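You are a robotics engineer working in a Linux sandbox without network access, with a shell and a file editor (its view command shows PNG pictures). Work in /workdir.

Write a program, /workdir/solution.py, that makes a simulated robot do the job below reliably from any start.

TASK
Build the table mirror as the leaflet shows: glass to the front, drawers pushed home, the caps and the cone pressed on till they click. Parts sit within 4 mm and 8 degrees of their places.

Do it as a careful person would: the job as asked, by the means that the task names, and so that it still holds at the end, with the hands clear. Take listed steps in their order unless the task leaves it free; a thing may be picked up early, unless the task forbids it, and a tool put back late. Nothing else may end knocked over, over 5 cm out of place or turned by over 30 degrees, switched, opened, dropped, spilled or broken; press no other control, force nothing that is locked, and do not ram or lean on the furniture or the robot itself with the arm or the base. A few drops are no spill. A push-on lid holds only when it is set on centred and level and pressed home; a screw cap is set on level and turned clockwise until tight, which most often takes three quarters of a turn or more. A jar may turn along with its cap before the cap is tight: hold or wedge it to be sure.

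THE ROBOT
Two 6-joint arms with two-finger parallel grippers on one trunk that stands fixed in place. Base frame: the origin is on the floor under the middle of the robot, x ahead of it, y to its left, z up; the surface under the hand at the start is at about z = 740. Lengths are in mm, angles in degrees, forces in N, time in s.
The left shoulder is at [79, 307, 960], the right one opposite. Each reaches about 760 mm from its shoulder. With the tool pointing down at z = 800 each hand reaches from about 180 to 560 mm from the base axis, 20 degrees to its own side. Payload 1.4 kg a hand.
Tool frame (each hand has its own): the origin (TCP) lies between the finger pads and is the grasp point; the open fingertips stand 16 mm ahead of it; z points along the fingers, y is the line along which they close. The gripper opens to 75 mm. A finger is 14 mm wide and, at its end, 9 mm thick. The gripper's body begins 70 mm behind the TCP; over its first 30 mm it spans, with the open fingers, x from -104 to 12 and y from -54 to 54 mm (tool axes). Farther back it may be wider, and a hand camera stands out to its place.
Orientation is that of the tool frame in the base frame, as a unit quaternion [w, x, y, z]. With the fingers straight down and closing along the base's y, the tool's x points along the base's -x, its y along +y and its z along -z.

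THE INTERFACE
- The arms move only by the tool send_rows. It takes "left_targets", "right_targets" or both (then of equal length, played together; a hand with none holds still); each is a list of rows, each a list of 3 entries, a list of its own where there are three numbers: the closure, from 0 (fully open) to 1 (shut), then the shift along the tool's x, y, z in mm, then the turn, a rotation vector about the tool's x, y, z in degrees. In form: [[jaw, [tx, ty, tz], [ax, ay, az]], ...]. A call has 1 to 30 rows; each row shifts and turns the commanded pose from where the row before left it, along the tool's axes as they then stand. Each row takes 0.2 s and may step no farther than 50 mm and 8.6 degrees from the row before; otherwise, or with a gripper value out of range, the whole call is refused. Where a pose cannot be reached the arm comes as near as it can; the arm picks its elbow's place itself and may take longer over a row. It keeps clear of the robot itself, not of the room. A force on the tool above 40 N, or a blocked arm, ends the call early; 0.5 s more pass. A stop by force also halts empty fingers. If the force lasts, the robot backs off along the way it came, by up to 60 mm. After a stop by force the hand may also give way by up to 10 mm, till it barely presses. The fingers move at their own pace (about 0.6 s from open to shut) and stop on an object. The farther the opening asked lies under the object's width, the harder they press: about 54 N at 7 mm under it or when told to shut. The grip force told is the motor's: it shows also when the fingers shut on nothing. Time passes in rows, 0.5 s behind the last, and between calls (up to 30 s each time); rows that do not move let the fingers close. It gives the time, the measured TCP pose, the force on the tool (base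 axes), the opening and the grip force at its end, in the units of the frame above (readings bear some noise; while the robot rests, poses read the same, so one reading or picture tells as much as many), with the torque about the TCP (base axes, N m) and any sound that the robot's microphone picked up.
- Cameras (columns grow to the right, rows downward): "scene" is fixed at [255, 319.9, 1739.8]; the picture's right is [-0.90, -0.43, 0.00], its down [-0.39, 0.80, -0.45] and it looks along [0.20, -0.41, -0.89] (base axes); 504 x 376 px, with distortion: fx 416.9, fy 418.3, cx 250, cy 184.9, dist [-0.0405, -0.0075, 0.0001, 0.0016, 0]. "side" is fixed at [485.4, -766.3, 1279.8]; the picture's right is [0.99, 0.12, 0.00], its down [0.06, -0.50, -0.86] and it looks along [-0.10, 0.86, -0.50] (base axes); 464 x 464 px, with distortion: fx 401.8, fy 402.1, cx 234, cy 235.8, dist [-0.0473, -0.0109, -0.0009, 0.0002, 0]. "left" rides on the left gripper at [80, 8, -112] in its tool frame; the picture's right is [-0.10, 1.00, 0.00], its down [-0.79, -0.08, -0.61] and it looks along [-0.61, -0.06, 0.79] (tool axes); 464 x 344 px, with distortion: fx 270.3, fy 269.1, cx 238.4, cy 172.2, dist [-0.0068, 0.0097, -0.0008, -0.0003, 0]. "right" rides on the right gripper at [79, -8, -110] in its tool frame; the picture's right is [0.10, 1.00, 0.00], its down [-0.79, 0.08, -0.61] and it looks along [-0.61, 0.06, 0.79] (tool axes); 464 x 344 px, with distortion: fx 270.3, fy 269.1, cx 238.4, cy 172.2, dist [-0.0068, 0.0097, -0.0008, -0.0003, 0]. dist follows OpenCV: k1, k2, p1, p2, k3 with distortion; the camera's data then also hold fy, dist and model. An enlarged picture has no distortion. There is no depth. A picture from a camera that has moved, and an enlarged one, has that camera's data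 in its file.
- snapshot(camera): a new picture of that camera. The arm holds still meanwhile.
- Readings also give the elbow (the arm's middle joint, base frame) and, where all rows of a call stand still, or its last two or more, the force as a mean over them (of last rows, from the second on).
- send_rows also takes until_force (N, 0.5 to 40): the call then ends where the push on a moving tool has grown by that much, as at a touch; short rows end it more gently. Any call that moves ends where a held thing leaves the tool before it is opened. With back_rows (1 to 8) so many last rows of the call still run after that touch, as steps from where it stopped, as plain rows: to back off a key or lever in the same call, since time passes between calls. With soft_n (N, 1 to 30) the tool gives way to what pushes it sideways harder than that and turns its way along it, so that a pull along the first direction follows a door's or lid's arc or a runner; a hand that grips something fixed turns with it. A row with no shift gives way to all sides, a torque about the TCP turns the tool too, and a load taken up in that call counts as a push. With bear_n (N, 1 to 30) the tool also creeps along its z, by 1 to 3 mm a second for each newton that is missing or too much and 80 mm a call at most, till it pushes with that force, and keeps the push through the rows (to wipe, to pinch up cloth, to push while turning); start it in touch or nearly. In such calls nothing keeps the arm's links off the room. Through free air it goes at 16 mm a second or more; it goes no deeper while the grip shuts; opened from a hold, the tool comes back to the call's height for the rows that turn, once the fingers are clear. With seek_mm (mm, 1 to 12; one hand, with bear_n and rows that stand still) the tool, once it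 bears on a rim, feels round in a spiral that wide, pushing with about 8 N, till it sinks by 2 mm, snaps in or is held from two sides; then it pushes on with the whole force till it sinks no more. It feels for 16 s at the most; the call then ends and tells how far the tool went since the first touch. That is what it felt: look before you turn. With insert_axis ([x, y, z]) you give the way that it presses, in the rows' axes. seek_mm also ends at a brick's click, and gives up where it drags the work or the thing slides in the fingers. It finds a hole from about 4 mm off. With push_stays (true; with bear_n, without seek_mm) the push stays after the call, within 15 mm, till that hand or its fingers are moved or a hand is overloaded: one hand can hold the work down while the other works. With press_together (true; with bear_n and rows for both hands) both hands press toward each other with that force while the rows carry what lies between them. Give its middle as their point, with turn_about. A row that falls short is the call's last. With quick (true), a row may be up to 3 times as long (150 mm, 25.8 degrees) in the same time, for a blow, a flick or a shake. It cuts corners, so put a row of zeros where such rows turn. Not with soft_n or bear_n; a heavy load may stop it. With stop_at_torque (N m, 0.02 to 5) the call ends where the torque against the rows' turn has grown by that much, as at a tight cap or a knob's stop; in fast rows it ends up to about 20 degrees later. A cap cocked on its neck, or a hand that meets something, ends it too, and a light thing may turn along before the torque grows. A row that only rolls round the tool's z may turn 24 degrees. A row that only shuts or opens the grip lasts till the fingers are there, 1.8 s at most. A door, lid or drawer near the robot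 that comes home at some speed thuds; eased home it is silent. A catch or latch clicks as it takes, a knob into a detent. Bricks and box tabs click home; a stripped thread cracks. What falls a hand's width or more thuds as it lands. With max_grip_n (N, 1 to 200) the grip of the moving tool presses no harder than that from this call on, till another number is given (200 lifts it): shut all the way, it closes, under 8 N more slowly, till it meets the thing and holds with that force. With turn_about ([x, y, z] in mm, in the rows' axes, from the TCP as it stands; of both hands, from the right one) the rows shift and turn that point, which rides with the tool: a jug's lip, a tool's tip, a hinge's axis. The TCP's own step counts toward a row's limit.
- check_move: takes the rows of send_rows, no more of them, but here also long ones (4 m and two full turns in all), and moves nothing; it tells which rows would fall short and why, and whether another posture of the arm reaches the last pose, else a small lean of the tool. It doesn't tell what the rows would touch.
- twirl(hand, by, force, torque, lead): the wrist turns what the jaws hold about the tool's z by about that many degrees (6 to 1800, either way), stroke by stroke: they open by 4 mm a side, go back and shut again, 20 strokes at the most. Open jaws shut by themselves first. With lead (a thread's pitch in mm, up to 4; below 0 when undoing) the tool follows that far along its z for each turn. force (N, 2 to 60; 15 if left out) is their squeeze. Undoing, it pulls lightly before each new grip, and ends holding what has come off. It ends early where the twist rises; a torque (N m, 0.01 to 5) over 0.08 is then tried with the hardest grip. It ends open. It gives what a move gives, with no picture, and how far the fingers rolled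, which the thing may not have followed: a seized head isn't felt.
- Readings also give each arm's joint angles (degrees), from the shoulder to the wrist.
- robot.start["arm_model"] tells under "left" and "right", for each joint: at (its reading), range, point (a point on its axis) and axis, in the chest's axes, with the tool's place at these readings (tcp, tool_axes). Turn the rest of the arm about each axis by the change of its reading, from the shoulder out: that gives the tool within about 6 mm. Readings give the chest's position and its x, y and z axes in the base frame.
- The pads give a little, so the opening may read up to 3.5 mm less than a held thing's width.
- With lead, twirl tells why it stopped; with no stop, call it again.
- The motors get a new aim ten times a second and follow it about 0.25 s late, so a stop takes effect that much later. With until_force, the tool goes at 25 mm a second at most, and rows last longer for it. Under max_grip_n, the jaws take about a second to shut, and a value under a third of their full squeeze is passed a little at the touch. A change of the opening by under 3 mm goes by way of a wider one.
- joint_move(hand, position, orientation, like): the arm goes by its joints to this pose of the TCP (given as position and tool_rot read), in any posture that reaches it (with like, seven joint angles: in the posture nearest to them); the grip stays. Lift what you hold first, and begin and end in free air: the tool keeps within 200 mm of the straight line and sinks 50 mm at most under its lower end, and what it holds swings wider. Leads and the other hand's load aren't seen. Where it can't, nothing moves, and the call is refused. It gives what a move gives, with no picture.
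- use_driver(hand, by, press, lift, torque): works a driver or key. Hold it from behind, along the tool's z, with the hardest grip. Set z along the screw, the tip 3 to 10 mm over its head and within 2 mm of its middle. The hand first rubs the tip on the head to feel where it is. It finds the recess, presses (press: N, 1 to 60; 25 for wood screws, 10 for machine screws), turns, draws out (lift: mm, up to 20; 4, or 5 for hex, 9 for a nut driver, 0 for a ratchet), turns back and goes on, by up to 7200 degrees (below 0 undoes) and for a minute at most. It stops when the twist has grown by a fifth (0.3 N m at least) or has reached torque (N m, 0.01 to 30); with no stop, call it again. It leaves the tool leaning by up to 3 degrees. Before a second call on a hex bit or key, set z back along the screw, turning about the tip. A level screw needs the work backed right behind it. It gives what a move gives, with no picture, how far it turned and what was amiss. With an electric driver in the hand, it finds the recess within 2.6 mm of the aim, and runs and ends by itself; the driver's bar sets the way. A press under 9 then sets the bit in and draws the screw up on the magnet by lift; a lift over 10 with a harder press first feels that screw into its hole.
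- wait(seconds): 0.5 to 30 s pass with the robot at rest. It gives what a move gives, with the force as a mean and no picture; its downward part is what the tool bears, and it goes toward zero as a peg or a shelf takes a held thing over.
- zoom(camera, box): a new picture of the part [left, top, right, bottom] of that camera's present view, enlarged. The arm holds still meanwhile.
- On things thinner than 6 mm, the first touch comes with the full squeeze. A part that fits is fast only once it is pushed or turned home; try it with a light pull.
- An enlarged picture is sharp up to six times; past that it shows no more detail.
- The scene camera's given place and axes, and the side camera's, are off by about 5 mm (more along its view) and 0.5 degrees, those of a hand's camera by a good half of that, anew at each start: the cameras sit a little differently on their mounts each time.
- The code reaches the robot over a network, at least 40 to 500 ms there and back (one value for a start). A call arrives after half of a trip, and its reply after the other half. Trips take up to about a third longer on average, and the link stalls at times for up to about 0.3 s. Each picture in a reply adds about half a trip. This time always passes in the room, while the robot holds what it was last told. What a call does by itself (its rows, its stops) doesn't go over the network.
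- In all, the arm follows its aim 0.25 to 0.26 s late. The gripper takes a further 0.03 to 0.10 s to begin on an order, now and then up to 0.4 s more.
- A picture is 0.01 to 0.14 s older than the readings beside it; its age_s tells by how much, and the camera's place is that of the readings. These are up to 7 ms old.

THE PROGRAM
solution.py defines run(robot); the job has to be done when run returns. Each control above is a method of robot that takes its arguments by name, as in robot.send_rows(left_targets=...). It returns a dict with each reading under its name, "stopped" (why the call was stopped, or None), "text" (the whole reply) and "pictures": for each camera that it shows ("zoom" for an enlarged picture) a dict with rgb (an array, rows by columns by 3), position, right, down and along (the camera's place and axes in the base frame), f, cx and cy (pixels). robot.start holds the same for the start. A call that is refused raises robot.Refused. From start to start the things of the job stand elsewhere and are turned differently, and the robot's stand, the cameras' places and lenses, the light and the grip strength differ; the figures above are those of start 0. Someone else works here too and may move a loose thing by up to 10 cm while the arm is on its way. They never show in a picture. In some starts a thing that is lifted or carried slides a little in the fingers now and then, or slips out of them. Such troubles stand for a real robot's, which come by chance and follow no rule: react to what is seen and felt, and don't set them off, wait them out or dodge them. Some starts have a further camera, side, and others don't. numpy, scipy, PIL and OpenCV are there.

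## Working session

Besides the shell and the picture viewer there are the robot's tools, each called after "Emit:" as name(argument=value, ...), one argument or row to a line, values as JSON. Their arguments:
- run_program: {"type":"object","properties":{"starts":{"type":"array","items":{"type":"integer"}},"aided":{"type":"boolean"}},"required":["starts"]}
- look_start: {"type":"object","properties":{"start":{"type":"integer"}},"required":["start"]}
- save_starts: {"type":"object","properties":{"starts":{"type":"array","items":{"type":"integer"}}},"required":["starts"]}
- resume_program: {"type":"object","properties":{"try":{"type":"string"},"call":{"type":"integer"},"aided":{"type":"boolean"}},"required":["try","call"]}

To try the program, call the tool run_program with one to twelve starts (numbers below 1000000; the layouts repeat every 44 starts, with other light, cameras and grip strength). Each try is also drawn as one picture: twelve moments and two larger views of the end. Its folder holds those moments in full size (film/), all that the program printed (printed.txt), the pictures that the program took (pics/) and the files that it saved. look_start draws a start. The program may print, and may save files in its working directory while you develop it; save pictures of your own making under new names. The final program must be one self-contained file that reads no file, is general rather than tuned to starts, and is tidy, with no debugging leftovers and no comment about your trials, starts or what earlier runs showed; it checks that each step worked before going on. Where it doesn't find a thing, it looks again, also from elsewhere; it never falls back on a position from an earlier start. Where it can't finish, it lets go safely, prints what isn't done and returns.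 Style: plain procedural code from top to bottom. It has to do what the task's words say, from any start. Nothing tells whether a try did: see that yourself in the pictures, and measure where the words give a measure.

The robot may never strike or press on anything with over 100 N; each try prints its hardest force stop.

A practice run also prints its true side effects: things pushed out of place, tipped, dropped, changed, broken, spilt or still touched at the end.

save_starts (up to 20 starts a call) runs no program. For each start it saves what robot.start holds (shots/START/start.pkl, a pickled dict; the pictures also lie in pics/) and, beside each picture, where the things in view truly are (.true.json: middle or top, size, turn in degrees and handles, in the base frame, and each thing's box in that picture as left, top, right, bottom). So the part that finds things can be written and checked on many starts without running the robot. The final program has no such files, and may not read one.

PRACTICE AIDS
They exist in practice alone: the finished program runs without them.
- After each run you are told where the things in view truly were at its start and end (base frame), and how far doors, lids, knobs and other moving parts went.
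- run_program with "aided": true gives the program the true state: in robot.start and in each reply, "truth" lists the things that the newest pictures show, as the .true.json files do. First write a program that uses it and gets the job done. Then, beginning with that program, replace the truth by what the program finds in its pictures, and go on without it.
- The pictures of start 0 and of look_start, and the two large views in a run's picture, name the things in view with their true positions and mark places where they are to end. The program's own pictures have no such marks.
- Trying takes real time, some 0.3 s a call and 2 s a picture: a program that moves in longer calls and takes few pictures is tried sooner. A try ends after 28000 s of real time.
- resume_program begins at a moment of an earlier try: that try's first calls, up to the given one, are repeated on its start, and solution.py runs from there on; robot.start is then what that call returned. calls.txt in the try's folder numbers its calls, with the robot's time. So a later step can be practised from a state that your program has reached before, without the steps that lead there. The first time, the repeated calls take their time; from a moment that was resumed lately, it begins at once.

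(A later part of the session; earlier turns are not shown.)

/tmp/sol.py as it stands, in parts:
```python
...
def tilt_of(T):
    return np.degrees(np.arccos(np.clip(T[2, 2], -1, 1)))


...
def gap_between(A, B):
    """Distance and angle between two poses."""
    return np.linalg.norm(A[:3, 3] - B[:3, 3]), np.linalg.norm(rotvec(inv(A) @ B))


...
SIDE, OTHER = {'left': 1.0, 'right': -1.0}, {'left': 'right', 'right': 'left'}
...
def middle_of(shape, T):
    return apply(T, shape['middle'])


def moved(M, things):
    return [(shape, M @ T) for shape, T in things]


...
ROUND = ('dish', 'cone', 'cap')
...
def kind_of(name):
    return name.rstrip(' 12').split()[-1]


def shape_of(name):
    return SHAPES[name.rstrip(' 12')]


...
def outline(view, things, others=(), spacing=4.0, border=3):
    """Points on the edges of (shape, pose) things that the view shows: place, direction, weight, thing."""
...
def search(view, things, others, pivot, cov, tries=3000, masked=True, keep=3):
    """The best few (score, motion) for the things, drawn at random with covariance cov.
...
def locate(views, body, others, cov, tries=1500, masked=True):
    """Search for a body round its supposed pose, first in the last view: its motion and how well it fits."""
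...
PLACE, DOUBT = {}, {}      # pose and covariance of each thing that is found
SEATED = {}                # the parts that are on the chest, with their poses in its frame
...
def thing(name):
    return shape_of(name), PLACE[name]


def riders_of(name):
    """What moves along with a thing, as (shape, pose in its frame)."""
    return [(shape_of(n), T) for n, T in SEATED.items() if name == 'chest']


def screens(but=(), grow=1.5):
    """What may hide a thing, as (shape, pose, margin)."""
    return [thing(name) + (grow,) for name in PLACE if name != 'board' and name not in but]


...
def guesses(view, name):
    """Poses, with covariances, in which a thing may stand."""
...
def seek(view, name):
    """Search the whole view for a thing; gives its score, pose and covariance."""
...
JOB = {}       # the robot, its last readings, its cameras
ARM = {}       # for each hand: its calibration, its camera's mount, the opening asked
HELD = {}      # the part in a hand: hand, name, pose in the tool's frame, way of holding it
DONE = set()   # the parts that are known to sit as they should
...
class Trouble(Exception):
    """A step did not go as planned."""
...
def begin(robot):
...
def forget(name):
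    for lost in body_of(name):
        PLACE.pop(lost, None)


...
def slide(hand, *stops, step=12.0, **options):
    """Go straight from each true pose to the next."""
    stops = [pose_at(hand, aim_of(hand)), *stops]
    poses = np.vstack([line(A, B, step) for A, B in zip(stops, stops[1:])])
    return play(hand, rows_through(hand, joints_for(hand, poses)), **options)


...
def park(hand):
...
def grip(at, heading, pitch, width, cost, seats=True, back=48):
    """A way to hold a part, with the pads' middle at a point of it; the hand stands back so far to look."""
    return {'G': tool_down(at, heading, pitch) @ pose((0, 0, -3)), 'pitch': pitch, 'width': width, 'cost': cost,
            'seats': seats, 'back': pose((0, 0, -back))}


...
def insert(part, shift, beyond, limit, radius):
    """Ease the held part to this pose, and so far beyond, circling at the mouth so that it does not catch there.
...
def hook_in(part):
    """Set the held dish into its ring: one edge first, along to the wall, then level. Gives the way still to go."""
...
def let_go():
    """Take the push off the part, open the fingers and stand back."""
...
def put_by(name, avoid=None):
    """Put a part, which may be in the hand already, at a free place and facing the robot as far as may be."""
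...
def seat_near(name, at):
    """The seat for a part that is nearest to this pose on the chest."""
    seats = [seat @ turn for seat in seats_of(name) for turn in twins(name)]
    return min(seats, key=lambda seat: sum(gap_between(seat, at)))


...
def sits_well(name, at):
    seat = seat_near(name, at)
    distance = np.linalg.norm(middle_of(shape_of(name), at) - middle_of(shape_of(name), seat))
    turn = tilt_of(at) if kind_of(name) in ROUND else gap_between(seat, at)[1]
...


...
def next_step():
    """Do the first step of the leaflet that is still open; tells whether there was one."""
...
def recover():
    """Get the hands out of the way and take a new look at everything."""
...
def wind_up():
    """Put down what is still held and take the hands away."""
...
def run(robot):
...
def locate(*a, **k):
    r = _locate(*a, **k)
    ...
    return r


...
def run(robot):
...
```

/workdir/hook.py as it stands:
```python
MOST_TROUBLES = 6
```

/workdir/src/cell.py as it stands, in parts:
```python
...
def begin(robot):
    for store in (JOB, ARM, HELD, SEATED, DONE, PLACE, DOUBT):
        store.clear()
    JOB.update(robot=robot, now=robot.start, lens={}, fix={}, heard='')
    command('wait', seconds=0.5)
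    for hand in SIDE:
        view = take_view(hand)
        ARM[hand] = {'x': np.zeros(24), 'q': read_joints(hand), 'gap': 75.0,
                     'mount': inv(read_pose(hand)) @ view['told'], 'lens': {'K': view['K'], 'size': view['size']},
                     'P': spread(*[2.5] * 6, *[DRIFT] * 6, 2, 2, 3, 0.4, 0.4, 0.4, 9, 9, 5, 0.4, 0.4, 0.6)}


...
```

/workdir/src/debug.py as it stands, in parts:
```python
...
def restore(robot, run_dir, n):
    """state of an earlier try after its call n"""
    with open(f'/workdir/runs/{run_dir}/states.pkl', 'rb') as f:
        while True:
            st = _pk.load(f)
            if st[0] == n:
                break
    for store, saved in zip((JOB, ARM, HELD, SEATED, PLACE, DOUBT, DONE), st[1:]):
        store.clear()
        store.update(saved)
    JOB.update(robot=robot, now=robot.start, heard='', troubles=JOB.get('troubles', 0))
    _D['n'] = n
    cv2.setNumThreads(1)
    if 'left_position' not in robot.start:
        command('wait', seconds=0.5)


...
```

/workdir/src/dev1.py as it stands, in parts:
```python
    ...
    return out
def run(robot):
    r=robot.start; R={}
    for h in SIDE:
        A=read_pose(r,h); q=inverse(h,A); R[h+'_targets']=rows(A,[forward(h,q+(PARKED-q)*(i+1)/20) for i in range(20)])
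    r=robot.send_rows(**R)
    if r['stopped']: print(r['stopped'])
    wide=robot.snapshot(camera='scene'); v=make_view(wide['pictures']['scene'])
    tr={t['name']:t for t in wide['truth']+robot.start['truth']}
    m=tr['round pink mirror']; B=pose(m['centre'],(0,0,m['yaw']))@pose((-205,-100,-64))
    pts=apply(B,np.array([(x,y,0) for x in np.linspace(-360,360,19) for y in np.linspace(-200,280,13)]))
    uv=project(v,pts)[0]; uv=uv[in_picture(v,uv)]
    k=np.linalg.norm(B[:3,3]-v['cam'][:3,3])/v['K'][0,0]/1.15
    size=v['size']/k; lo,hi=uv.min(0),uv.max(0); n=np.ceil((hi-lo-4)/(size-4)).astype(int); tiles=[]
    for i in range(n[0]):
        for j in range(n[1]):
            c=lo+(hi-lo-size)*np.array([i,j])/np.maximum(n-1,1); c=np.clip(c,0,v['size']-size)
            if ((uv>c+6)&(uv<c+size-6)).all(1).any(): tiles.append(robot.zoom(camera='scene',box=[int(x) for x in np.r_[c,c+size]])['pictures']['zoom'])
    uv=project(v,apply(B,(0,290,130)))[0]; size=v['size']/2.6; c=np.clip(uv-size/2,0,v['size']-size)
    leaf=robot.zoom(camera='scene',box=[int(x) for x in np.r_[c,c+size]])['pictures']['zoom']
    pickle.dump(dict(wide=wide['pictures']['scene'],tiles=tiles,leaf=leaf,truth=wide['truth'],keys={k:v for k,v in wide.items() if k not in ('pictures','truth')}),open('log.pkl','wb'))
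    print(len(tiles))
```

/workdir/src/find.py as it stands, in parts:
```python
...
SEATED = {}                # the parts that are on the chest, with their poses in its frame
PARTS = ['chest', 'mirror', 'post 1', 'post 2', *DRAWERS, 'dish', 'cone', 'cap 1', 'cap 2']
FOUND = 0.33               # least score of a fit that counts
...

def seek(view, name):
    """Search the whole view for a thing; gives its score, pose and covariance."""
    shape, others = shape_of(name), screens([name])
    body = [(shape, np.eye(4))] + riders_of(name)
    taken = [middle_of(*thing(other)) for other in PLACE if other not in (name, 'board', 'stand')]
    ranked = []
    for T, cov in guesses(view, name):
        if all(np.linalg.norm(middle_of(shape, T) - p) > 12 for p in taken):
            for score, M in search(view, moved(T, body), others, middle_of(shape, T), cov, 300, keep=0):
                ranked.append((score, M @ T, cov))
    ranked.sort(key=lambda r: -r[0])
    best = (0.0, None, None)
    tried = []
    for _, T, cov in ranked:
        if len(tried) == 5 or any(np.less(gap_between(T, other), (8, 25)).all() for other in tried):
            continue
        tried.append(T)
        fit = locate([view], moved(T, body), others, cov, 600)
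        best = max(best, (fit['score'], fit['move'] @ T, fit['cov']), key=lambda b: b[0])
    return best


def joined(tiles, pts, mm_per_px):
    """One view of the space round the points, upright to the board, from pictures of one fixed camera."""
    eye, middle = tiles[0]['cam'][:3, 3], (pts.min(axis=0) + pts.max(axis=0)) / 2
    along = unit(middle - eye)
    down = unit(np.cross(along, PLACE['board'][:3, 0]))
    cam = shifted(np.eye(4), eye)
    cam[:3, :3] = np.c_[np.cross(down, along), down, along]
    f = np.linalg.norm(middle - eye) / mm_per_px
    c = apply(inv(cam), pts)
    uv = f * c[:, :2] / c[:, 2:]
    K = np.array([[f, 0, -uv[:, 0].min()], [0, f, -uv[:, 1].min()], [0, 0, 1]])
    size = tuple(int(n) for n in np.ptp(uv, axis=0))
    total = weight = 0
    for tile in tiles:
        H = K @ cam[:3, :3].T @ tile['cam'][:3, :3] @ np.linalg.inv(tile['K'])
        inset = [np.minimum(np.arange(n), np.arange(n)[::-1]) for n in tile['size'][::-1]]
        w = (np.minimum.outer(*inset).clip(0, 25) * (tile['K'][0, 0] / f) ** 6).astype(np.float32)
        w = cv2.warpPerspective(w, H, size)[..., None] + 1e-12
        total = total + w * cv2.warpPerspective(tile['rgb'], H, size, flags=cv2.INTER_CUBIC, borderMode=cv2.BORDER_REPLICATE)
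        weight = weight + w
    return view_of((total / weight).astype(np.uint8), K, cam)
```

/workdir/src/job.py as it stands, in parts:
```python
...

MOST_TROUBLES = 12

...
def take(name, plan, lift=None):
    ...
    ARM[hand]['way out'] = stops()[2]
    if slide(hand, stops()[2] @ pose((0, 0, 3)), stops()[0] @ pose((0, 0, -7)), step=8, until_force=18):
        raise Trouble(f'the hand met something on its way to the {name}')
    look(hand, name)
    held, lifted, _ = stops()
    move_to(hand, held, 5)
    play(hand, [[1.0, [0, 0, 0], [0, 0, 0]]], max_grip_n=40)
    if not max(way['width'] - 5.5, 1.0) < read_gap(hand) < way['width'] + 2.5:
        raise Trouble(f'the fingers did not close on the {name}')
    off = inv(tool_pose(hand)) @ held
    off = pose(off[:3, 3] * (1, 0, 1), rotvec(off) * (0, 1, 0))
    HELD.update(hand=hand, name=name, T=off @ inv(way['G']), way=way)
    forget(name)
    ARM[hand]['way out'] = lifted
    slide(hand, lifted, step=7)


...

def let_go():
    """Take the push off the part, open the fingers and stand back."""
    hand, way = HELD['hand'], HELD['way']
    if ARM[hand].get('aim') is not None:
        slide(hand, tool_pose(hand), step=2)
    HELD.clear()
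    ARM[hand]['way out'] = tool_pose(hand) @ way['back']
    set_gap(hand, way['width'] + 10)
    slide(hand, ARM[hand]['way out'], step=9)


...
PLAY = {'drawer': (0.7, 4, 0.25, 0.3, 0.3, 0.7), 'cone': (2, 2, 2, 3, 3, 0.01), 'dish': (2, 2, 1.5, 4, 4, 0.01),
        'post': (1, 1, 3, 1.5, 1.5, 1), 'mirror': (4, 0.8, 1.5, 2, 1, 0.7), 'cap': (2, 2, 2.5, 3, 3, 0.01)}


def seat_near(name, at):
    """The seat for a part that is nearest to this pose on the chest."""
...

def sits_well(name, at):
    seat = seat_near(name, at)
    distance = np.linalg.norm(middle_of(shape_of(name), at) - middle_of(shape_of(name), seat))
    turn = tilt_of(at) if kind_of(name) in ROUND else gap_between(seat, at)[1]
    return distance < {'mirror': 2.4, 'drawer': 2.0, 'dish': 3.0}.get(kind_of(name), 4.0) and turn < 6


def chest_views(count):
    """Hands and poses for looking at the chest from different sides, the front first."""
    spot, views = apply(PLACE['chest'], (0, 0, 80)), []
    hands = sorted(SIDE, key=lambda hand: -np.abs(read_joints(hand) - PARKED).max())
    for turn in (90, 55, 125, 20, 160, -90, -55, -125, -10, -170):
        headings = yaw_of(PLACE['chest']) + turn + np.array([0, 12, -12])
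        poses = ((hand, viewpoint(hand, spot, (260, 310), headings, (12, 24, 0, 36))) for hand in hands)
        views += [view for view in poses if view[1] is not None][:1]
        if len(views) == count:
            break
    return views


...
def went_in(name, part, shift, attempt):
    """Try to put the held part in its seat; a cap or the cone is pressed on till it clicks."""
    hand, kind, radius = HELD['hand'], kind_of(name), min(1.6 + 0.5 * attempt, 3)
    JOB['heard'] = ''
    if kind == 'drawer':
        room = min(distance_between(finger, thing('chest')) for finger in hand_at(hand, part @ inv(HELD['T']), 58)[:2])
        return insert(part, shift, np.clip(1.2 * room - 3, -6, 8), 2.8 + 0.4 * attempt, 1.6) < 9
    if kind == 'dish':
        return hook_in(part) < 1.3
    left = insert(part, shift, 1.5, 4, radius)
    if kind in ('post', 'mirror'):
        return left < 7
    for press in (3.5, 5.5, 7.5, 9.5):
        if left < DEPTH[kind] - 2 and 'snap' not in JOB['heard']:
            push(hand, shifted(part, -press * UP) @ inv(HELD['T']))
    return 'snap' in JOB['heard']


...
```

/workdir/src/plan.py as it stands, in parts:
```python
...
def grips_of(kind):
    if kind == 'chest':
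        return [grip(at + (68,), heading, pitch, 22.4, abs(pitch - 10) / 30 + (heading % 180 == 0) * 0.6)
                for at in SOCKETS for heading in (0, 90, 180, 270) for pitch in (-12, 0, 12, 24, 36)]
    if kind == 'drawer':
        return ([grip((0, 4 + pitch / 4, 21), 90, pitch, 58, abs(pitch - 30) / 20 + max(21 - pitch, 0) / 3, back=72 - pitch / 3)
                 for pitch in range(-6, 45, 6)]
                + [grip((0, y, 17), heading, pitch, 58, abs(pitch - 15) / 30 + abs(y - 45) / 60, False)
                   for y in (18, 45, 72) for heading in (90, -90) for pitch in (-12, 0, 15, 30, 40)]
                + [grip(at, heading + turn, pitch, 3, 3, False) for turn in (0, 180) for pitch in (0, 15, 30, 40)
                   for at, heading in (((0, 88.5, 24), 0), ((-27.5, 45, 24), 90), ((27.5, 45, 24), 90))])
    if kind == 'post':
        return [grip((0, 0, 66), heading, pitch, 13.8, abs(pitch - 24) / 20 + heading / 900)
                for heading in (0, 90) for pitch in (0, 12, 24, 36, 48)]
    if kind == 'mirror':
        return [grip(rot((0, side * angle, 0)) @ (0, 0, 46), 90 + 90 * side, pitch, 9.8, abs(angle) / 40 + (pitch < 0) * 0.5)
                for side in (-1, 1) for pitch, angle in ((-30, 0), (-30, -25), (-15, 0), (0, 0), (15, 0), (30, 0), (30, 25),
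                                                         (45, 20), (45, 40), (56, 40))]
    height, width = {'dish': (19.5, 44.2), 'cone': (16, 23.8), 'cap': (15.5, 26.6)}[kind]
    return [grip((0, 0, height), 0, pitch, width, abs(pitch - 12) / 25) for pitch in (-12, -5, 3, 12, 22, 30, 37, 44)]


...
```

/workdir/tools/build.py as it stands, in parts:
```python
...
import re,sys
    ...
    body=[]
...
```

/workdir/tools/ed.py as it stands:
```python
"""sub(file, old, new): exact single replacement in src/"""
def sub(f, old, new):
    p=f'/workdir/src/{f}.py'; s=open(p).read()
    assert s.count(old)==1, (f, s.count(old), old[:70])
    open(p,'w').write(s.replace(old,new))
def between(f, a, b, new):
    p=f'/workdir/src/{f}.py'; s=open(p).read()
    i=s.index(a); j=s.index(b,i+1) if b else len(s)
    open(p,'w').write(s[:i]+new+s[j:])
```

```bash
cd /workdir; export OMP_NUM_THREADS=1; cp -r src v/src_025; python3 - <<'E'
import sys; sys.path.insert(0,'tools')
from ed import *
sub('plan',"""    return [grip((0, 0, height), 0, pitch, width, abs(pitch - 12) / 25) for pitch in (-12, -5, 3, 12, 22, 30, 37, 44)]""",
"""    return [grip((0, 0, height + (kind == 'dish') * max(pitch - 22, 0) / 15), 0, pitch, width, abs(pitch - 12) / 25)
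            for pitch in (-12, -5, 3, 12, 22, 30, 37, 44)]""")
sub('job',"return hook_in(part) < 1.3","return hook_in(part) < 1.3 + attempt")
sub('job',"""            let_go()
            return hand
        slide(hand, ARM[hand]['way out'], step=4)
    raise Trouble""","""            let_go()
            if 'pop' in JOB['heard'].split('snap')[-1]:
                raise Trouble(f'the {name} has come loose again')
            return hand
        slide(hand, ARM[hand]['way out'], step=4)
    put_by(name)
    raise Trouble""")
between('job',"def sits_well","def chest_views","""def sits_well(name, at):
    seat = seat_near(name, at)
    off = middle_of(shape_of(name), at) - middle_of(shape_of(name), seat)
    turn = tilt_of(at) if kind_of(name) in ROUND else gap_between(seat, at)[1]
    return np.linalg.norm(off / GOOD_ENOUGH[kind_of(name)]) < 1 and turn < 6


""")
sub('job',"""'cap': (2, 2, 2.5, 3, 3, 0.01)}
""","""'cap': (2, 2, 2.5, 3, 3, 0.01)}
# how far off its seat it may be seen
GOOD_ENOUGH = {'drawer': (4, 2, 4), 'cone': (4, 4, 5), 'dish': (3.5, 3.5, 3), 'post': (4, 4, 4), 'mirror': (2.5, 5, 5), 'cap': (4.5, 4.5, 6)}
""")
between('job',"def run(robot)",None,"""def run(robot):
    cv2.setNumThreads(1)
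    begin(robot)
    most_done = 0
    while JOB['troubles'] < MOST_TROUBLES:
        try:
            recover()
            while next_step():
                if len(DONE) > most_done:
                    most_done, JOB['troubles'] = len(DONE), 0
            for hand in SIDE:
                park(hand)
            print('The mirror is built.')
            return
        except Trouble as trouble:
            print('Trouble:', trouble)
            JOB['troubles'] += 1
    wind_up()
    print('Not done:', ', '.join(name for name in PARTS[1:] if name not in DONE) or 'the last check')
""")
sub('cell',"fix={}, heard='')","fix={}, heard='', troubles=0)")
sub('cell',"(JOB, ARM, HELD, SEATED, DONE, PLACE, DOUBT)","(JOB, ARM, HELD, SEATED, DONE, PLACE, DOUBT, PHANTOMS)")
sub('find',"""PARTS = ['chest',""","""PHANTOMS = []              # where a part seemed to be and was not
PARTS = ['chest',""")
between('find',"def seek(view","def joined","""def seek(view, name):
    \"\"\"Search the whole view for a thing; gives its score, pose and covariance. A small glimpse counts for less.\"\"\"
    shape, others = shape_of(name), screens([name])
    body = [(shape, np.eye(4))] + riders_of(name)
    taken = [middle_of(*thing(other)) for other in PLACE if other not in (name, 'board', 'stand')] + PHANTOMS
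    ranked = []
    for T, cov in guesses(view, name):
        if all(np.linalg.norm(middle_of(shape, T) - p) > 12 for p in taken):
            for score, M in search(view, moved(T, body), others, middle_of(shape, T), cov, 300, keep=0):
                ranked.append((score, M @ T, cov))
    ranked.sort(key=lambda r: -r[0])
    best = (0.0, None, None)
    tried = []
    for _, T, cov in ranked:
        if len(tried) == 5 or any(np.less(gap_between(T, other), (8, 25)).all() for other in tried):
            continue
        tried.append(T)
        fit = locate([view], moved(T, body), others, cov, 600)
        whole = outline(view, moved(T, body), border=-500)[2].sum()
        best = max(best, (fit['score'] * min(1, 1.4 * fit['amount'] / whole), fit['move'] @ T, fit['cov']), key=lambda b: b[0])
    return best


""")
sub('job',"""        raise Trouble(f'the fingers did not close on the {name}')""","""        PHANTOMS.extend([middle_of(*thing(name))] * (verdict != 'found'))
        forget(name)
        raise Trouble(f'the fingers did not close on the {name}')""")
E
cat tools/t_find.py | head -40; cat hook.py; ls runs | head -40
```

```text
import sys; sys.path.insert(0,'/workdir/tools')
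from dv import *
from find import *
ims=[]
for s in map(int,sys.argv[1:]):
    L=pickle.load(open(f'runs/006_start{s}/log.pkl','rb')); W=full_truth(s); PLACE.clear(); t0=time.time()
    wide=make_view(L['wide']); B=find_board(wide); PLACE['board']=B
    v=joined([wide]+[make_view(t) for t in L['tiles']],apply(B,np.vstack([box((-370,370),(-200,280),(0,)),box((-300,300),(-150,150),(130,))])),1.2)
    set_cast(v,felt_points())
    fit=adjust([v],[[thing('board')]],[spread(10,10,.05,.02,.02,2)],[],v['cam'][:3,3],spread(5,5,9,.5,.5,.5))
    v['cam']=inv(fit['moves'][0])@v['cam']; PLACE['board']=fit['moves'][1]@B
    out=f"{s} b{fit['share'][0]:.2f}"
    for name in ['chest',*DRAWERS,'stand','mirror','post 1','post 2','dish','cone','cap 1','cap 2']:
        sc,T,cov=seek(v,name)
        if T is None: out+=f' {name[:4]} NONE'; continue
        if sc>0.2: PLACE[name]=T
        C=W['board']@inv(PLACE['board'])
        e=min((np.linalg.norm((C@T)[:2,3]-W[n][:2,3]),abs(wrap(yaw_of(C@T)-yaw_of(W[n])))) for n in W if n.rstrip(' 12')==name.rstrip(' 12'))
        out+=f" |{name[:4]} {sc:.2f} {e[0]:.1f}"+(f" {e[1]:.0f}d" if kind_of(name) in('chest','drawer','stand') else '')+(f' t{tilt_of(T):.0f}' if tilt_of(T)>1.5 else '')
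    print(out,round(time.time()-t0,1))
    ims.append(draw(v,[thing(n) for n in PLACE],scale=1))
mont(ims,'v/a.png',3,1)
MOST_TROUBLES = 6
002_start0
003_start0
004_start0
005_start0
005_start17
005_start5
006_start1
006_start10
006_start12
006_start16
006_start2
006_start3
006_start4
006_start5
006_start7
006_start8
007_start0
007_start5
008_start0
008_start5
009_start0
009_start5
010_start0
011_start4
012_start0
012_start5
013_start0
013_start5
014_start5
015_start5
016_start5
017_start0
018_start0
018_start5
019_start0
019_start5
019_start8
020_start0
020_start5
020_start8
```

```bash
cd /workdir; export OMP_NUM_THREADS=1; sed -i 's/^MOST_TROUBLES = 12/MOST_TROUBLES = 10/' src/job.py; echo "MOST_TROUBLES = 5" > hook.py; sed -i "s/JOB.update(robot=robot, now=robot.start, heard='', troubles=JOB.get('troubles', 0))/JOB.update(robot=robot, now=robot.start, heard='', troubles=0)/" src/debug.py; python3 tools/build.py debug && timeout 500 python3 tools/t_plan.py 0 2>&1 | tail -3 | cut -c1-300; df -h /workdir | tail -1; free -m | head -2
```

```text
    while JOB['troubles'] < MOST_TROUBLES:
          ~~~^^^^^^^^^^^^
KeyError: 'troubles'
/dev/vda        252G  3.6G   78G   5% /
               total        used        free      shared  buff/cache   available
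Mem:            3987         383        3138          13         701        3604
```

```bash
cd /workdir; cat tools/t_plan.py
```

```text
"""dry run of the job on true layouts, with a perfect arm and perfect looks"""
import sys; sys.path.insert(0,'/workdir/tools')
import build, time, numpy as np
from dv import full_truth
m=build.load()
Q={}; GAP={}; OUT=[]; N=[0]
def begin(s):
    for st in (m.JOB,m.ARM,m.HELD,m.SEATED,m.PLACE,m.DOUBT,m.DONE): st.clear()
    m.PLACE.update(full_truth(s)); m.note_elbow_room(); m.JOB['heard']=''
    for n in m.PLACE: m.DOUBT[n]=m.spread(1,1,1,1,1,1)
    for h,y in (('left',8),('right',-8)):
        M=m.pose((80,y,-112),(0,-37.6,0))@m.pose(turn=(0,0,90))
        m.ARM[h]={'x':np.zeros(24),'mount':M,'gap':75,'tuned':True,'lens':{'K':np.array([[270,0,238],[0,270,172],[0,0,1.]]),'size':np.array([464,344])}}
        Q[h]=m.forward(h,m.PARKED); GAP[h]=75
m.begin=begin
m.read_pose=lambda h:Q[h]
m.read_gap=lambda h:GAP[h]
W=[0]
def command(control,**kw):
    N[0]+=1
    for h in m.SIDE:
        for jaw,t,r in kw.get(h+'_targets',[]):
            assert np.linalg.norm(t)<=50 and np.linalg.norm(r)<=8.6,(t,r)
            Q[h]=Q[h]@m.pose(t,r); GAP[h]=W[0] if jaw==1 else 75*(1-jaw)
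            if m.margin_of(m.inverse(h,Q[h]))<-1: OUT.append('LIM')
    m.JOB['heard']+=' snap'
    return {'stopped':None,'text':''}
m.command=command
def look(*a,**k): N[0]+=2; return 'found'
m.look=look; m.look_across=lambda *a:None
m.measure=lambda name,seat,play:(seat,0.8,True)
m.survey=lambda:[m.park(h) for h in m.SIDE]
_take=m.take
def take(name,plan,*a):
    W[0]=plan['way']['width']
    OUT.append(f"{name[:4]}:{plan['hand'][0].upper()}p{plan['way']['pitch']}"+(f"l{m.tilt_of(plan['turn']):.0f}" if name=='mirror' else '')+f"c{plan['cost']:.0f}")
    _take(name,plan,*a)
m.take=take
_pd=m.put_down
def put_down(goal):
    OUT.append('>'+(f'@({goal[0,3]:.0f},{goal[1,3]:.0f},{m.yaw_of(goal):.0f})' if m.HELD['name']=='chest' else ''))
    _pd(goal)
m.put_down=put_down
_pp=m.plan_push
def plan_push(name):
    h,G=_pp(name); OUT.append(f'/{h[0]}{G[:3,2].round(1).tolist()[:2]}'.replace(' ','').replace('0.','.')); return h,G
m.plan_push=plan_push
m.print=lambda *a:OUT.append('['+' '.join(map(str,a))+']')
if __name__=='__main__':
  for s in map(int,sys.argv[1:]):
    OUT.clear(); t=time.time(); N[0]=0
    m.run(s)
    print(s,' '.join(OUT),f'{time.time()-t:.0f}s n{N[0]}',flush=True)
```

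```bash
cd /workdir; export OMP_NUM_THREADS=1; sed -i "s/m.JOB\['heard'\]=''$/m.JOB.update(heard='',troubles=0)/" tools/t_plan.py; python3 tools/t_plan.py 0 | cut -c1-400
```

```text
0 dish:Lp12c2 > ches:Rp12c5 >@(448,-86,-129) purp:Lp30c1 /l[.3,.4] gree:Lp30c0 /r[-.6,.2] pink:Lp30c2 /r[-.6,.2] cone:Rp12c1 dish:Lp22c0 post:Rp24c0 post:Rp24c0 mirr:Rp15l5c2 cap :Rp37c1 cap :Rp22c0 [The mirror is built.] 21s n432
```

Emit:
run_program(
  starts=[1,3,13,14,15,16,17,18],
  aided=true,
)

```text
start 1: the program ran to its end; ended at 801 s after 540 calls; force stops 0; side effects: none; picture: runs/026_start1/film.png
truly, at the start (base frame, mm): cream drawer chest middle [373.0, 108.0, 785.0], turned 170.0 degrees; green mini drawer middle [340.0, 339.0, 765.0], turned -95.0 degrees; pink mini drawer middle [487.0, 326.0, 765.0], turned -95.0 degrees; purple mini drawer middle [332.0, 249.0, 765.0], turned -95.0 degrees; gold mirror post middle [384.0, -87.0, 805.0], turned -95.0 degrees; gold mirror post middle [377.0, -166.0, 805.0], turned -95.0 degrees; round pink mirror middle [470.0, -135.0, 812.0], turned -95.0 degrees; blue earring dish middle [382.0, 3.0, 756.0], turned -83.0 degrees; white post cap middle [274.0, -45.0, 759.0], turned -37.0 degrees; white post cap middle [281.0, -112.0, 759.0], turned -95.0 degrees; yellow ring cone middle [265.0, -155.0, 773.0], turned 9.0 degrees; folded lilac t-shirt middle [419.0, -434.0, 769.0], turned -89.0 degrees; green felt board middle [389.0, 79.0, 744.0], turned -95.0 degrees; folded lilac t-shirt middle [436.0, -429.0, 749.0], turned -91.0 degrees; wooden parts stand middle [425.0, -131.0, 781.0], turned -95.0 degrees
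truly, at the end (base frame, mm): cream drawer chest middle [463.0, 91.0, 785.0], turned -95.0 degrees; green mini drawer middle [460.0, 156.0, 777.0], turned -95.0 degrees; pink mini drawer middle [456.0, 91.0, 777.0], turned -95.0 degrees; purple mini drawer middle [451.0, 28.0, 777.0], turned -95.0 degrees; gold mirror post middle [495.0, 163.0, 853.0], turned -95.0 degrees; gold mirror post middle [483.0, 15.0, 853.0], turned -95.0 degrees; round pink mirror middle [490.0, 91.0, 885.0], turned -94.0 degrees; blue earring dish middle [447.0, 132.0, 808.0], turned 2.0 degrees; white post cap middle [483.0, 15.0, 910.0], turned -27.0 degrees; white post cap middle [495.0, 163.0, 910.0], turned -69.0 degrees; yellow ring cone middle [437.0, 43.0, 825.0], turned 80.0 degrees; folded lilac t-shirt middle [419.0, -434.0, 769.0], turned -89.0 degrees; folded lilac t-shirt middle [436.0, -429.0, 749.0], turned -91.0 degrees; wooden parts stand middle [425.0, -131.0, 781.0], turned -95.0 degrees; white washing basket middle [475.0, 540.0, 785.0], turned -180.0 degrees; lilac t-shirt middle [497.0, 548.0, 788.0]
The mirror is built.

start 3: the program ran to its end; ended at 803 s after 489 calls; force stops 0; side effects: none; picture: runs/026_start3/film.png
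truly, at the start (base frame, mm): cream drawer chest middle [519.0, 85.0, 782.0], turned -93.0 degrees; green mini drawer middle [317.0, 245.0, 765.0], turned -92.0 degrees; pink mini drawer middle [464.0, 239.0, 765.0], turned -92.0 degrees; purple mini drawer middle [313.0, 155.0, 765.0], turned -92.0 degrees; gold mirror post middle [381.0, -178.0, 805.0], turned -92.0 degrees; gold mirror post middle [378.0, -258.0, 805.0], turned -92.0 degrees; round pink mirror middle [469.0, -222.0, 812.0], turned -92.0 degrees; blue earring dish middle [285.0, -75.0, 756.0], turned 135.0 degrees; white post cap middle [294.0, -143.0, 759.0], turned -66.0 degrees; white post cap middle [280.0, -209.0, 759.0], turned -92.0 degrees; yellow ring cone middle [274.0, -258.0, 773.0], turned -103.0 degrees; wooden parts stand middle [425.0, -220.0, 781.0], turned -92.0 degrees; green felt board middle [378.0, -13.0, 744.0], turned -92.0 degrees
truly, at the end (base frame, mm): cream drawer chest middle [466.0, 4.0, 785.0], turned -92.0 degrees; green mini drawer middle [460.0, 69.0, 777.0], turned -92.0 degrees; pink mini drawer middle [459.0, 4.0, 777.0], turned -92.0 degrees; purple mini drawer middle [455.0, -60.0, 777.0], turned -94.0 degrees; gold mirror post middle [495.0, 76.0, 853.0], turned -92.0 degrees; gold mirror post middle [489.0, -71.0, 853.0], turned -92.0 degrees; round pink mirror middle [492.0, 4.0, 885.0], turned -92.0 degrees; blue earring dish middle [448.0, 44.0, 808.0], turned 87.0 degrees; white post cap middle [489.0, -71.0, 910.0], turned -35.0 degrees; white post cap middle [495.0, 76.0, 910.0], turned -65.0 degrees; yellow ring cone middle [442.0, -46.0, 825.0], turned -30.0 degrees; folded lilac t-shirt middle [419.0, -534.0, 769.0], turned -89.0 degrees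; wooden parts stand middle [425.0, -220.0, 781.0], turned -92.0 degrees; folded lilac t-shirt middle [436.0, -529.0, 749.0], turned -91.0 degrees; white washing basket middle [475.0, 440.0, 785.0], turned -180.0 degrees; lilac t-shirt middle [497.0, 448.0, 788.0]
The mirror is built.

start 13: the program ran to its end; ended at 886 s after 553 calls; force stops 0; side effects: none; picture: runs/026_start13/film.png
truly, at the start (base frame, mm): cream drawer chest middle [347.0, 1.0, 785.0], turned 7.0 degrees; green mini drawer middle [309.0, 281.0, 765.0], turned -92.0 degrees; pink mini drawer middle [453.0, 287.0, 765.0], turned 145.0 degrees; purple mini drawer middle [306.0, 191.0, 765.0], turned -92.0 degrees; gold mirror post middle [378.0, -141.0, 805.0], turned -92.0 degrees; gold mirror post middle [375.0, -221.0, 805.0], turned -92.0 degrees; round pink mirror middle [467.0, -184.0, 812.0], turned -92.0 degrees; blue earring dish middle [531.0, 130.0, 755.0], turned -111.0 degrees; white post cap middle [264.0, -114.0, 759.0], turned -109.0 degrees; white post cap middle [277.0, -173.0, 759.0], turned -92.0 degrees; yellow ring cone middle [275.0, -233.0, 773.0], turned -92.0 degrees; wooden parts stand middle [422.0, -182.0, 781.0], turned -92.0 degrees; green felt board middle [373.0, 24.0, 744.0], turned -92.0 degrees; folded lilac t-shirt middle [419.0, -484.0, 769.0], turned -89.0 degrees; folded lilac t-shirt middle [436.0, -479.0, 749.0], turned -91.0 degrees
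truly, at the end (base frame, mm): cream drawer chest middle [457.0, 39.0, 785.0], turned -92.0 degrees; green mini drawer middle [451.0, 104.0, 777.0], turned -93.0 degrees; pink mini drawer middle [450.0, 39.0, 777.0], turned -92.0 degrees; purple mini drawer middle [446.0, -25.0, 777.0], turned -93.0 degrees; gold mirror post middle [486.0, 112.0, 853.0], turned -92.0 degrees; gold mirror post middle [480.0, -36.0, 853.0], turned -92.0 degrees; round pink mirror middle [483.0, 39.0, 885.0], turned -92.0 degrees; blue earring dish middle [438.0, 79.0, 808.0], turned -130.0 degrees; white post cap middle [480.0, -36.0, 910.0], turned -111.0 degrees; white post cap middle [486.0, 112.0, 910.0], turned -64.0 degrees; yellow ring cone middle [433.0, -10.0, 825.0], turned -169.0 degrees; folded lilac t-shirt middle [419.0, -484.0, 769.0], turned -89.0 degrees; folded lilac t-shirt middle [436.0, -479.0, 749.0], turned -91.0 degrees; wooden parts stand middle [422.0, -182.0, 781.0], turned -92.0 degrees; white washing basket middle [475.0, 492.0, 785.0], turned 180.0 degrees; lilac t-shirt middle [498.0, 500.0, 788.0]
Trouble: the dish is not seen where it was
The mirror is built.

start 14: the program ran to its end; ended at 1029 s after 493 calls; force stops 0; side effects: none; picture: runs/026_start14/film.png
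truly, at the start (base frame, mm): cream drawer chest middle [495.0, -69.0, 785.0], turned 29.0 degrees; green mini drawer middle [413.0, 198.0, 765.0], turned -89.0 degrees; pink mini drawer middle [558.0, 210.0, 765.0], turned 101.0 degrees; purple mini drawer middle [414.0, 108.0, 765.0], turned -89.0 degrees; gold mirror post middle [500.0, -221.0, 805.0], turned -89.0 degrees; gold mirror post middle [501.0, -301.0, 805.0], turned -89.0 degrees; round pink mirror middle [590.0, -260.0, 812.0], turned -89.0 degrees; blue earring dish middle [642.0, 112.0, 754.0], turned 60.0 degrees; white post cap middle [399.0, -197.0, 759.0], turned -89.0 degrees; white post cap middle [400.0, -257.0, 759.0], turned -89.0 degrees; yellow ring cone middle [401.0, -317.0, 773.0], turned -89.0 degrees; wooden parts stand middle [545.0, -261.0, 781.0], turned -89.0 degrees; white washing basket middle [575.0, 390.0, 785.0], turned -180.0 degrees; green felt board middle [488.0, -56.0, 744.0], turned -89.0 degrees; lilac t-shirt middle [597.0, 398.0, 788.0]
truly, at the end (base frame, mm): cream drawer chest middle [403.0, 19.0, 785.0], turned -89.0 degrees; green mini drawer middle [396.0, 82.0, 777.0], turned -89.0 degrees; pink mini drawer middle [397.0, 20.0, 777.0], turned -89.0 degrees; purple mini drawer middle [396.0, -45.0, 777.0], turned -89.0 degrees; gold mirror post middle [500.0, -221.0, 805.0], turned -89.0 degrees; gold mirror post middle [501.0, -301.0, 805.0], turned -89.0 degrees; round pink mirror middle [590.0, -260.0, 812.0], turned -89.0 degrees; blue earring dish middle [643.0, 112.0, 754.0], turned 59.0 degrees; white post cap middle [399.0, -197.0, 759.0], turned -89.0 degrees; white post cap middle [400.0, -257.0, 759.0], turned -89.0 degrees; yellow ring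 cone middle [382.0, -31.0, 825.0], turned 180.0 degrees
Trouble: the chest has left the fingers
Trouble: the dish cannot be brought to its place
Trouble: the dish cannot be brought to its place
Trouble: the dish cannot be brought to its place
Trouble: the dish cannot be brought to its place
Trouble: the dish cannot be brought to its place
Not done: mirror, post 1, post 2, dish, cap 1, cap 2

start 15: the program ran to its end; ended at 681 s after 451 calls; force stops 0; side effects: none; picture: runs/026_start15/film.png
truly, at the start (base frame, mm): cream drawer chest middle [498.0, 68.0, 785.0], turned 163.0 degrees; green mini drawer middle [359.0, 333.0, 765.0], turned -89.0 degrees; pink mini drawer middle [506.0, 336.0, 765.0], turned -89.0 degrees; purple mini drawer middle [360.0, 243.0, 765.0], turned -89.0 degrees; gold mirror post middle [449.0, -86.0, 805.0], turned -89.0 degrees; gold mirror post middle [451.0, -166.0, 805.0], turned -89.0 degrees; round pink mirror middle [540.0, -124.0, 812.0], turned -89.0 degrees; blue earring dish middle [538.0, 233.0, 756.0], turned 159.0 degrees; white post cap middle [349.0, -63.0, 759.0], turned -89.0 degrees; white post cap middle [350.0, -123.0, 759.0], turned -89.0 degrees; yellow ring cone middle [351.0, -183.0, 773.0], turned -89.0 degrees; green felt board middle [436.0, 79.0, 744.0], turned -89.0 degrees; folded lilac t-shirt middle [469.0, -434.0, 769.0], turned -89.0 degrees; folded lilac t-shirt middle [486.0, -429.0, 749.0], turned -91.0 degrees; wooden parts stand middle [495.0, -125.0, 781.0], turned -89.0 degrees
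truly, at the end (base frame, mm): cream drawer chest middle [475.0, 76.0, 785.0], turned -88.0 degrees; green mini drawer middle [465.0, 140.0, 777.0], turned -89.0 degrees; pink mini drawer middle [468.0, 76.0, 777.0], turned -90.0 degrees; purple mini drawer middle [469.0, 13.0, 777.0], turned -88.0 degrees; gold mirror post middle [500.0, 151.0, 853.0], turned -88.0 degrees; gold mirror post middle [503.0, 3.0, 853.0], turned -88.0 degrees; round pink mirror middle [502.0, 79.0, 885.0], turned -89.0 degrees; blue earring dish middle [455.0, 115.0, 808.0], turned 130.0 degrees; white post cap middle [503.0, 3.0, 910.0], turned -58.0 degrees; white post cap middle [500.0, 151.0, 910.0], turned -163.0 degrees; yellow ring cone middle [455.0, 26.0, 825.0], turned -148.0 degrees; folded lilac t-shirt middle [469.0, -434.0, 769.0], turned -89.0 degrees; folded lilac t-shirt middle [486.0, -429.0, 749.0], turned -91.0 degrees
The mirror is built.

start 16: the program ran to its end; ended at 203 s after 128 calls; force stops 0; side effects: none; picture: runs/026_start16/film.png
truly, at the start (base frame, mm): cream drawer chest middle [307.0, 34.0, 785.0], turned 1.0 degrees; green mini drawer middle [242.0, 265.0, 765.0], turned -90.0 degrees; pink mini drawer middle [389.0, 264.0, 765.0], turned -90.0 degrees; purple mini drawer middle [237.0, 162.0, 765.0], turned 19.0 degrees; gold mirror post middle [322.0, -156.0, 805.0], turned -90.0 degrees; gold mirror post middle [322.0, -236.0, 805.0], turned -90.0 degrees; round pink mirror middle [412.0, -196.0, 812.0], turned -90.0 degrees; blue earring dish middle [462.0, -41.0, 756.0], turned -94.0 degrees; white post cap middle [222.0, -130.0, 759.0], turned -90.0 degrees; white post cap middle [222.0, -190.0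, 759.0], turned -90.0 degrees; yellow ring cone middle [222.0, -250.0, 773.0], turned -90.0 degrees; green felt board middle [313.0, 9.0, 744.0], turned -90.0 degrees; wooden parts stand middle [367.0, -196.0, 781.0], turned -90.0 degrees; table mirror leaflet middle [633.0, 14.0, 873.0], turned -82.0 degrees; folded lilac t-shirt middle [369.0, -484.0, 769.0], turned -89.0 degrees; folded lilac t-shirt middle [386.0, -479.0, 749.0], turned -91.0 degrees
truly, at the end (base frame, mm): cream drawer chest middle [371.0, 50.0, 785.0], turned -90.0 degrees; green mini drawer middle [242.0, 265.0, 765.0], turned -90.0 degrees; pink mini drawer middle [315.0, 49.0, 776.0], turned -90.0 degrees; purple mini drawer middle [237.0, 162.0, 765.0], turned 19.0 degrees; gold mirror post middle [322.0, -156.0, 805.0], turned -90.0 degrees; gold mirror post middle [322.0, -236.0, 805.0], turned -90.0 degrees; round pink mirror middle [412.0, -196.0, 812.0], turned -90.0 degrees; blue earring dish middle [462.0, -41.0, 756.0], turned -94.0 degrees; white post cap middle [222.0, -130.0, 759.0], turned -90.0 degrees; white post cap middle [222.0, -190.0, 759.0], turned -90.0 degrees; yellow ring cone middle [222.0, -250.0, 773.0], turned -90.0 degrees; folded lilac t-shirt middle [369.0, -484.0, 769.0], turned -89.0 degrees; folded lilac t-shirt middle [386.0, -479.0, 749.0], turned -91.0 degrees; wooden parts stand middle [367.0, -196.0, 781.0], turned -90.0 degrees; white washing basket middle [425.0, 490.0, 785.0], turned 180.0 degrees; lilac t-shirt middle [448.0, 498.0, 788.0]
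Trouble: the pink drawer cannot be reached to push it home
Trouble: the pink drawer cannot be reached to push it home
Trouble: the pink drawer cannot be reached to push it home
Trouble: the pink drawer cannot be reached to push it home
Trouble: the pink drawer cannot be reached to push it home
Not done: mirror, post 1, post 2, green drawer, pink drawer, purple drawer, dish, cone, cap 1, cap 2

start 17: the program ran to its end; ended at 1325 s after 917 calls; force stops 0; side effects: none; picture: runs/026_start17/film.png
truly, at the start (base frame, mm): cream drawer chest middle [533.0, 34.0, 785.0], turned -83.0 degrees; green mini drawer middle [387.0, 224.0, 765.0], turned -59.0 degrees; pink mini drawer middle [538.0, 214.0, 765.0], turned -90.0 degrees; purple mini drawer middle [391.0, 123.0, 765.0], turned -90.0 degrees; gold mirror post middle [474.0, -207.0, 805.0], turned -90.0 degrees; gold mirror post middle [474.0, -287.0, 805.0], turned -90.0 degrees; round pink mirror middle [564.0, -246.0, 812.0], turned -90.0 degrees; blue earring dish middle [388.0, -18.0, 756.0], turned -113.0 degrees; white post cap middle [374.0, -182.0, 759.0], turned -90.0 degrees; white post cap middle [374.0, -242.0, 759.0], turned -90.0 degrees; yellow ring cone middle [374.0, -302.0, 773.0], turned -90.0 degrees; green felt board middle [464.0, -42.0, 744.0], turned -90.0 degrees; wooden parts stand middle [519.0, -246.0, 781.0], turned -90.0 degrees; folded lilac t-shirt middle [519.0, -534.0, 769.0], turned -89.0 degrees
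truly, at the end (base frame, mm): cream drawer chest middle [468.0, -51.0, 785.0], turned -89.0 degrees; green mini drawer middle [460.0, 13.0, 777.0], turned -90.0 degrees; pink mini drawer middle [461.0, -50.0, 777.0], turned -90.0 degrees; purple mini drawer middle [462.0, -114.0, 777.0], turned -90.0 degrees; gold mirror post middle [495.0, -124.0, 853.0], turned -90.0 degrees; gold mirror post middle [494.0, 24.0, 853.0], turned -89.0 degrees; round pink mirror middle [494.0, -48.0, 885.0], turned -89.0 degrees; blue earring dish middle [449.0, -10.0, 808.0], turned -9.0 degrees; white post cap middle [495.0, -124.0, 910.0], turned 45.0 degrees; white post cap middle [494.0, 24.0, 910.0], turned -14.0 degrees; yellow ring cone middle [447.0, -101.0, 825.0], turned -43.0 degrees
Trouble: the cone does not go into its seat
Trouble: the dish is not seen where it was
Trouble: the cone does not go into its seat
Trouble: not well seated: mirror
The mirror is built.

start 18: the program ran to its end; ended at 918 s after 539 calls; force stops 1, the hardest at 45 N; side effects: none; picture: runs/026_start18/film.png
truly, at the start (base frame, mm): cream drawer chest middle [428.0, -80.0, 785.0], turned -54.0 degrees; green mini drawer middle [393.0, 172.0, 765.0], turned -89.0 degrees; pink mini drawer middle [545.0, 190.0, 765.0], turned -96.0 degrees; purple mini drawer middle [393.0, 82.0, 765.0], turned -89.0 degrees; gold mirror post middle [479.0, -247.0, 805.0], turned -89.0 degrees; gold mirror post middle [480.0, -327.0, 805.0], turned -89.0 degrees; round pink mirror middle [569.0, -286.0, 812.0], turned -89.0 degrees; blue earring dish middle [612.0, -47.0, 756.0], turned -14.0 degrees; white post cap middle [379.0, -223.0, 759.0], turned -89.0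 degrees; white post cap middle [379.0, -283.0, 759.0], turned -89.0 degrees; yellow ring cone middle [380.0, -343.0, 773.0], turned -89.0 degrees; wooden parts stand middle [524.0, -286.0, 781.0], turned -89.0 degrees; green felt board middle [467.0, -82.0, 744.0], turned -89.0 degrees; white washing basket middle [575.0, 390.0, 785.0], turned -180.0 degrees; lilac t-shirt middle [597.0, 398.0, 788.0]
truly, at the end (base frame, mm): cream drawer chest middle [445.0, -100.0, 785.0], turned -129.0 degrees; green mini drawer middle [481.0, -45.0, 777.0], turned -129.0 degrees; pink mini drawer middle [441.0, -95.0, 777.0], turned -129.0 degrees; purple mini drawer middle [399.0, -145.0, 777.0], turned -130.0 degrees; gold mirror post middle [419.0, -173.0, 853.0], turned 51.0 degrees; gold mirror post middle [512.0, -59.0, 853.0], turned 51.0 degrees; round pink mirror middle [467.0, -115.0, 885.0], turned -129.0 degrees; blue earring dish middle [455.0, -57.0, 808.0], turned -8.0 degrees; white post cap middle [419.0, -173.0, 910.0], turned -113.0 degrees; white post cap middle [512.0, -59.0, 910.0], turned -53.0 degrees; yellow ring cone middle [396.0, -125.0, 825.0], turned 141.0 degrees
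Trouble: the hand met something on its way to the dish
The mirror is built.
```

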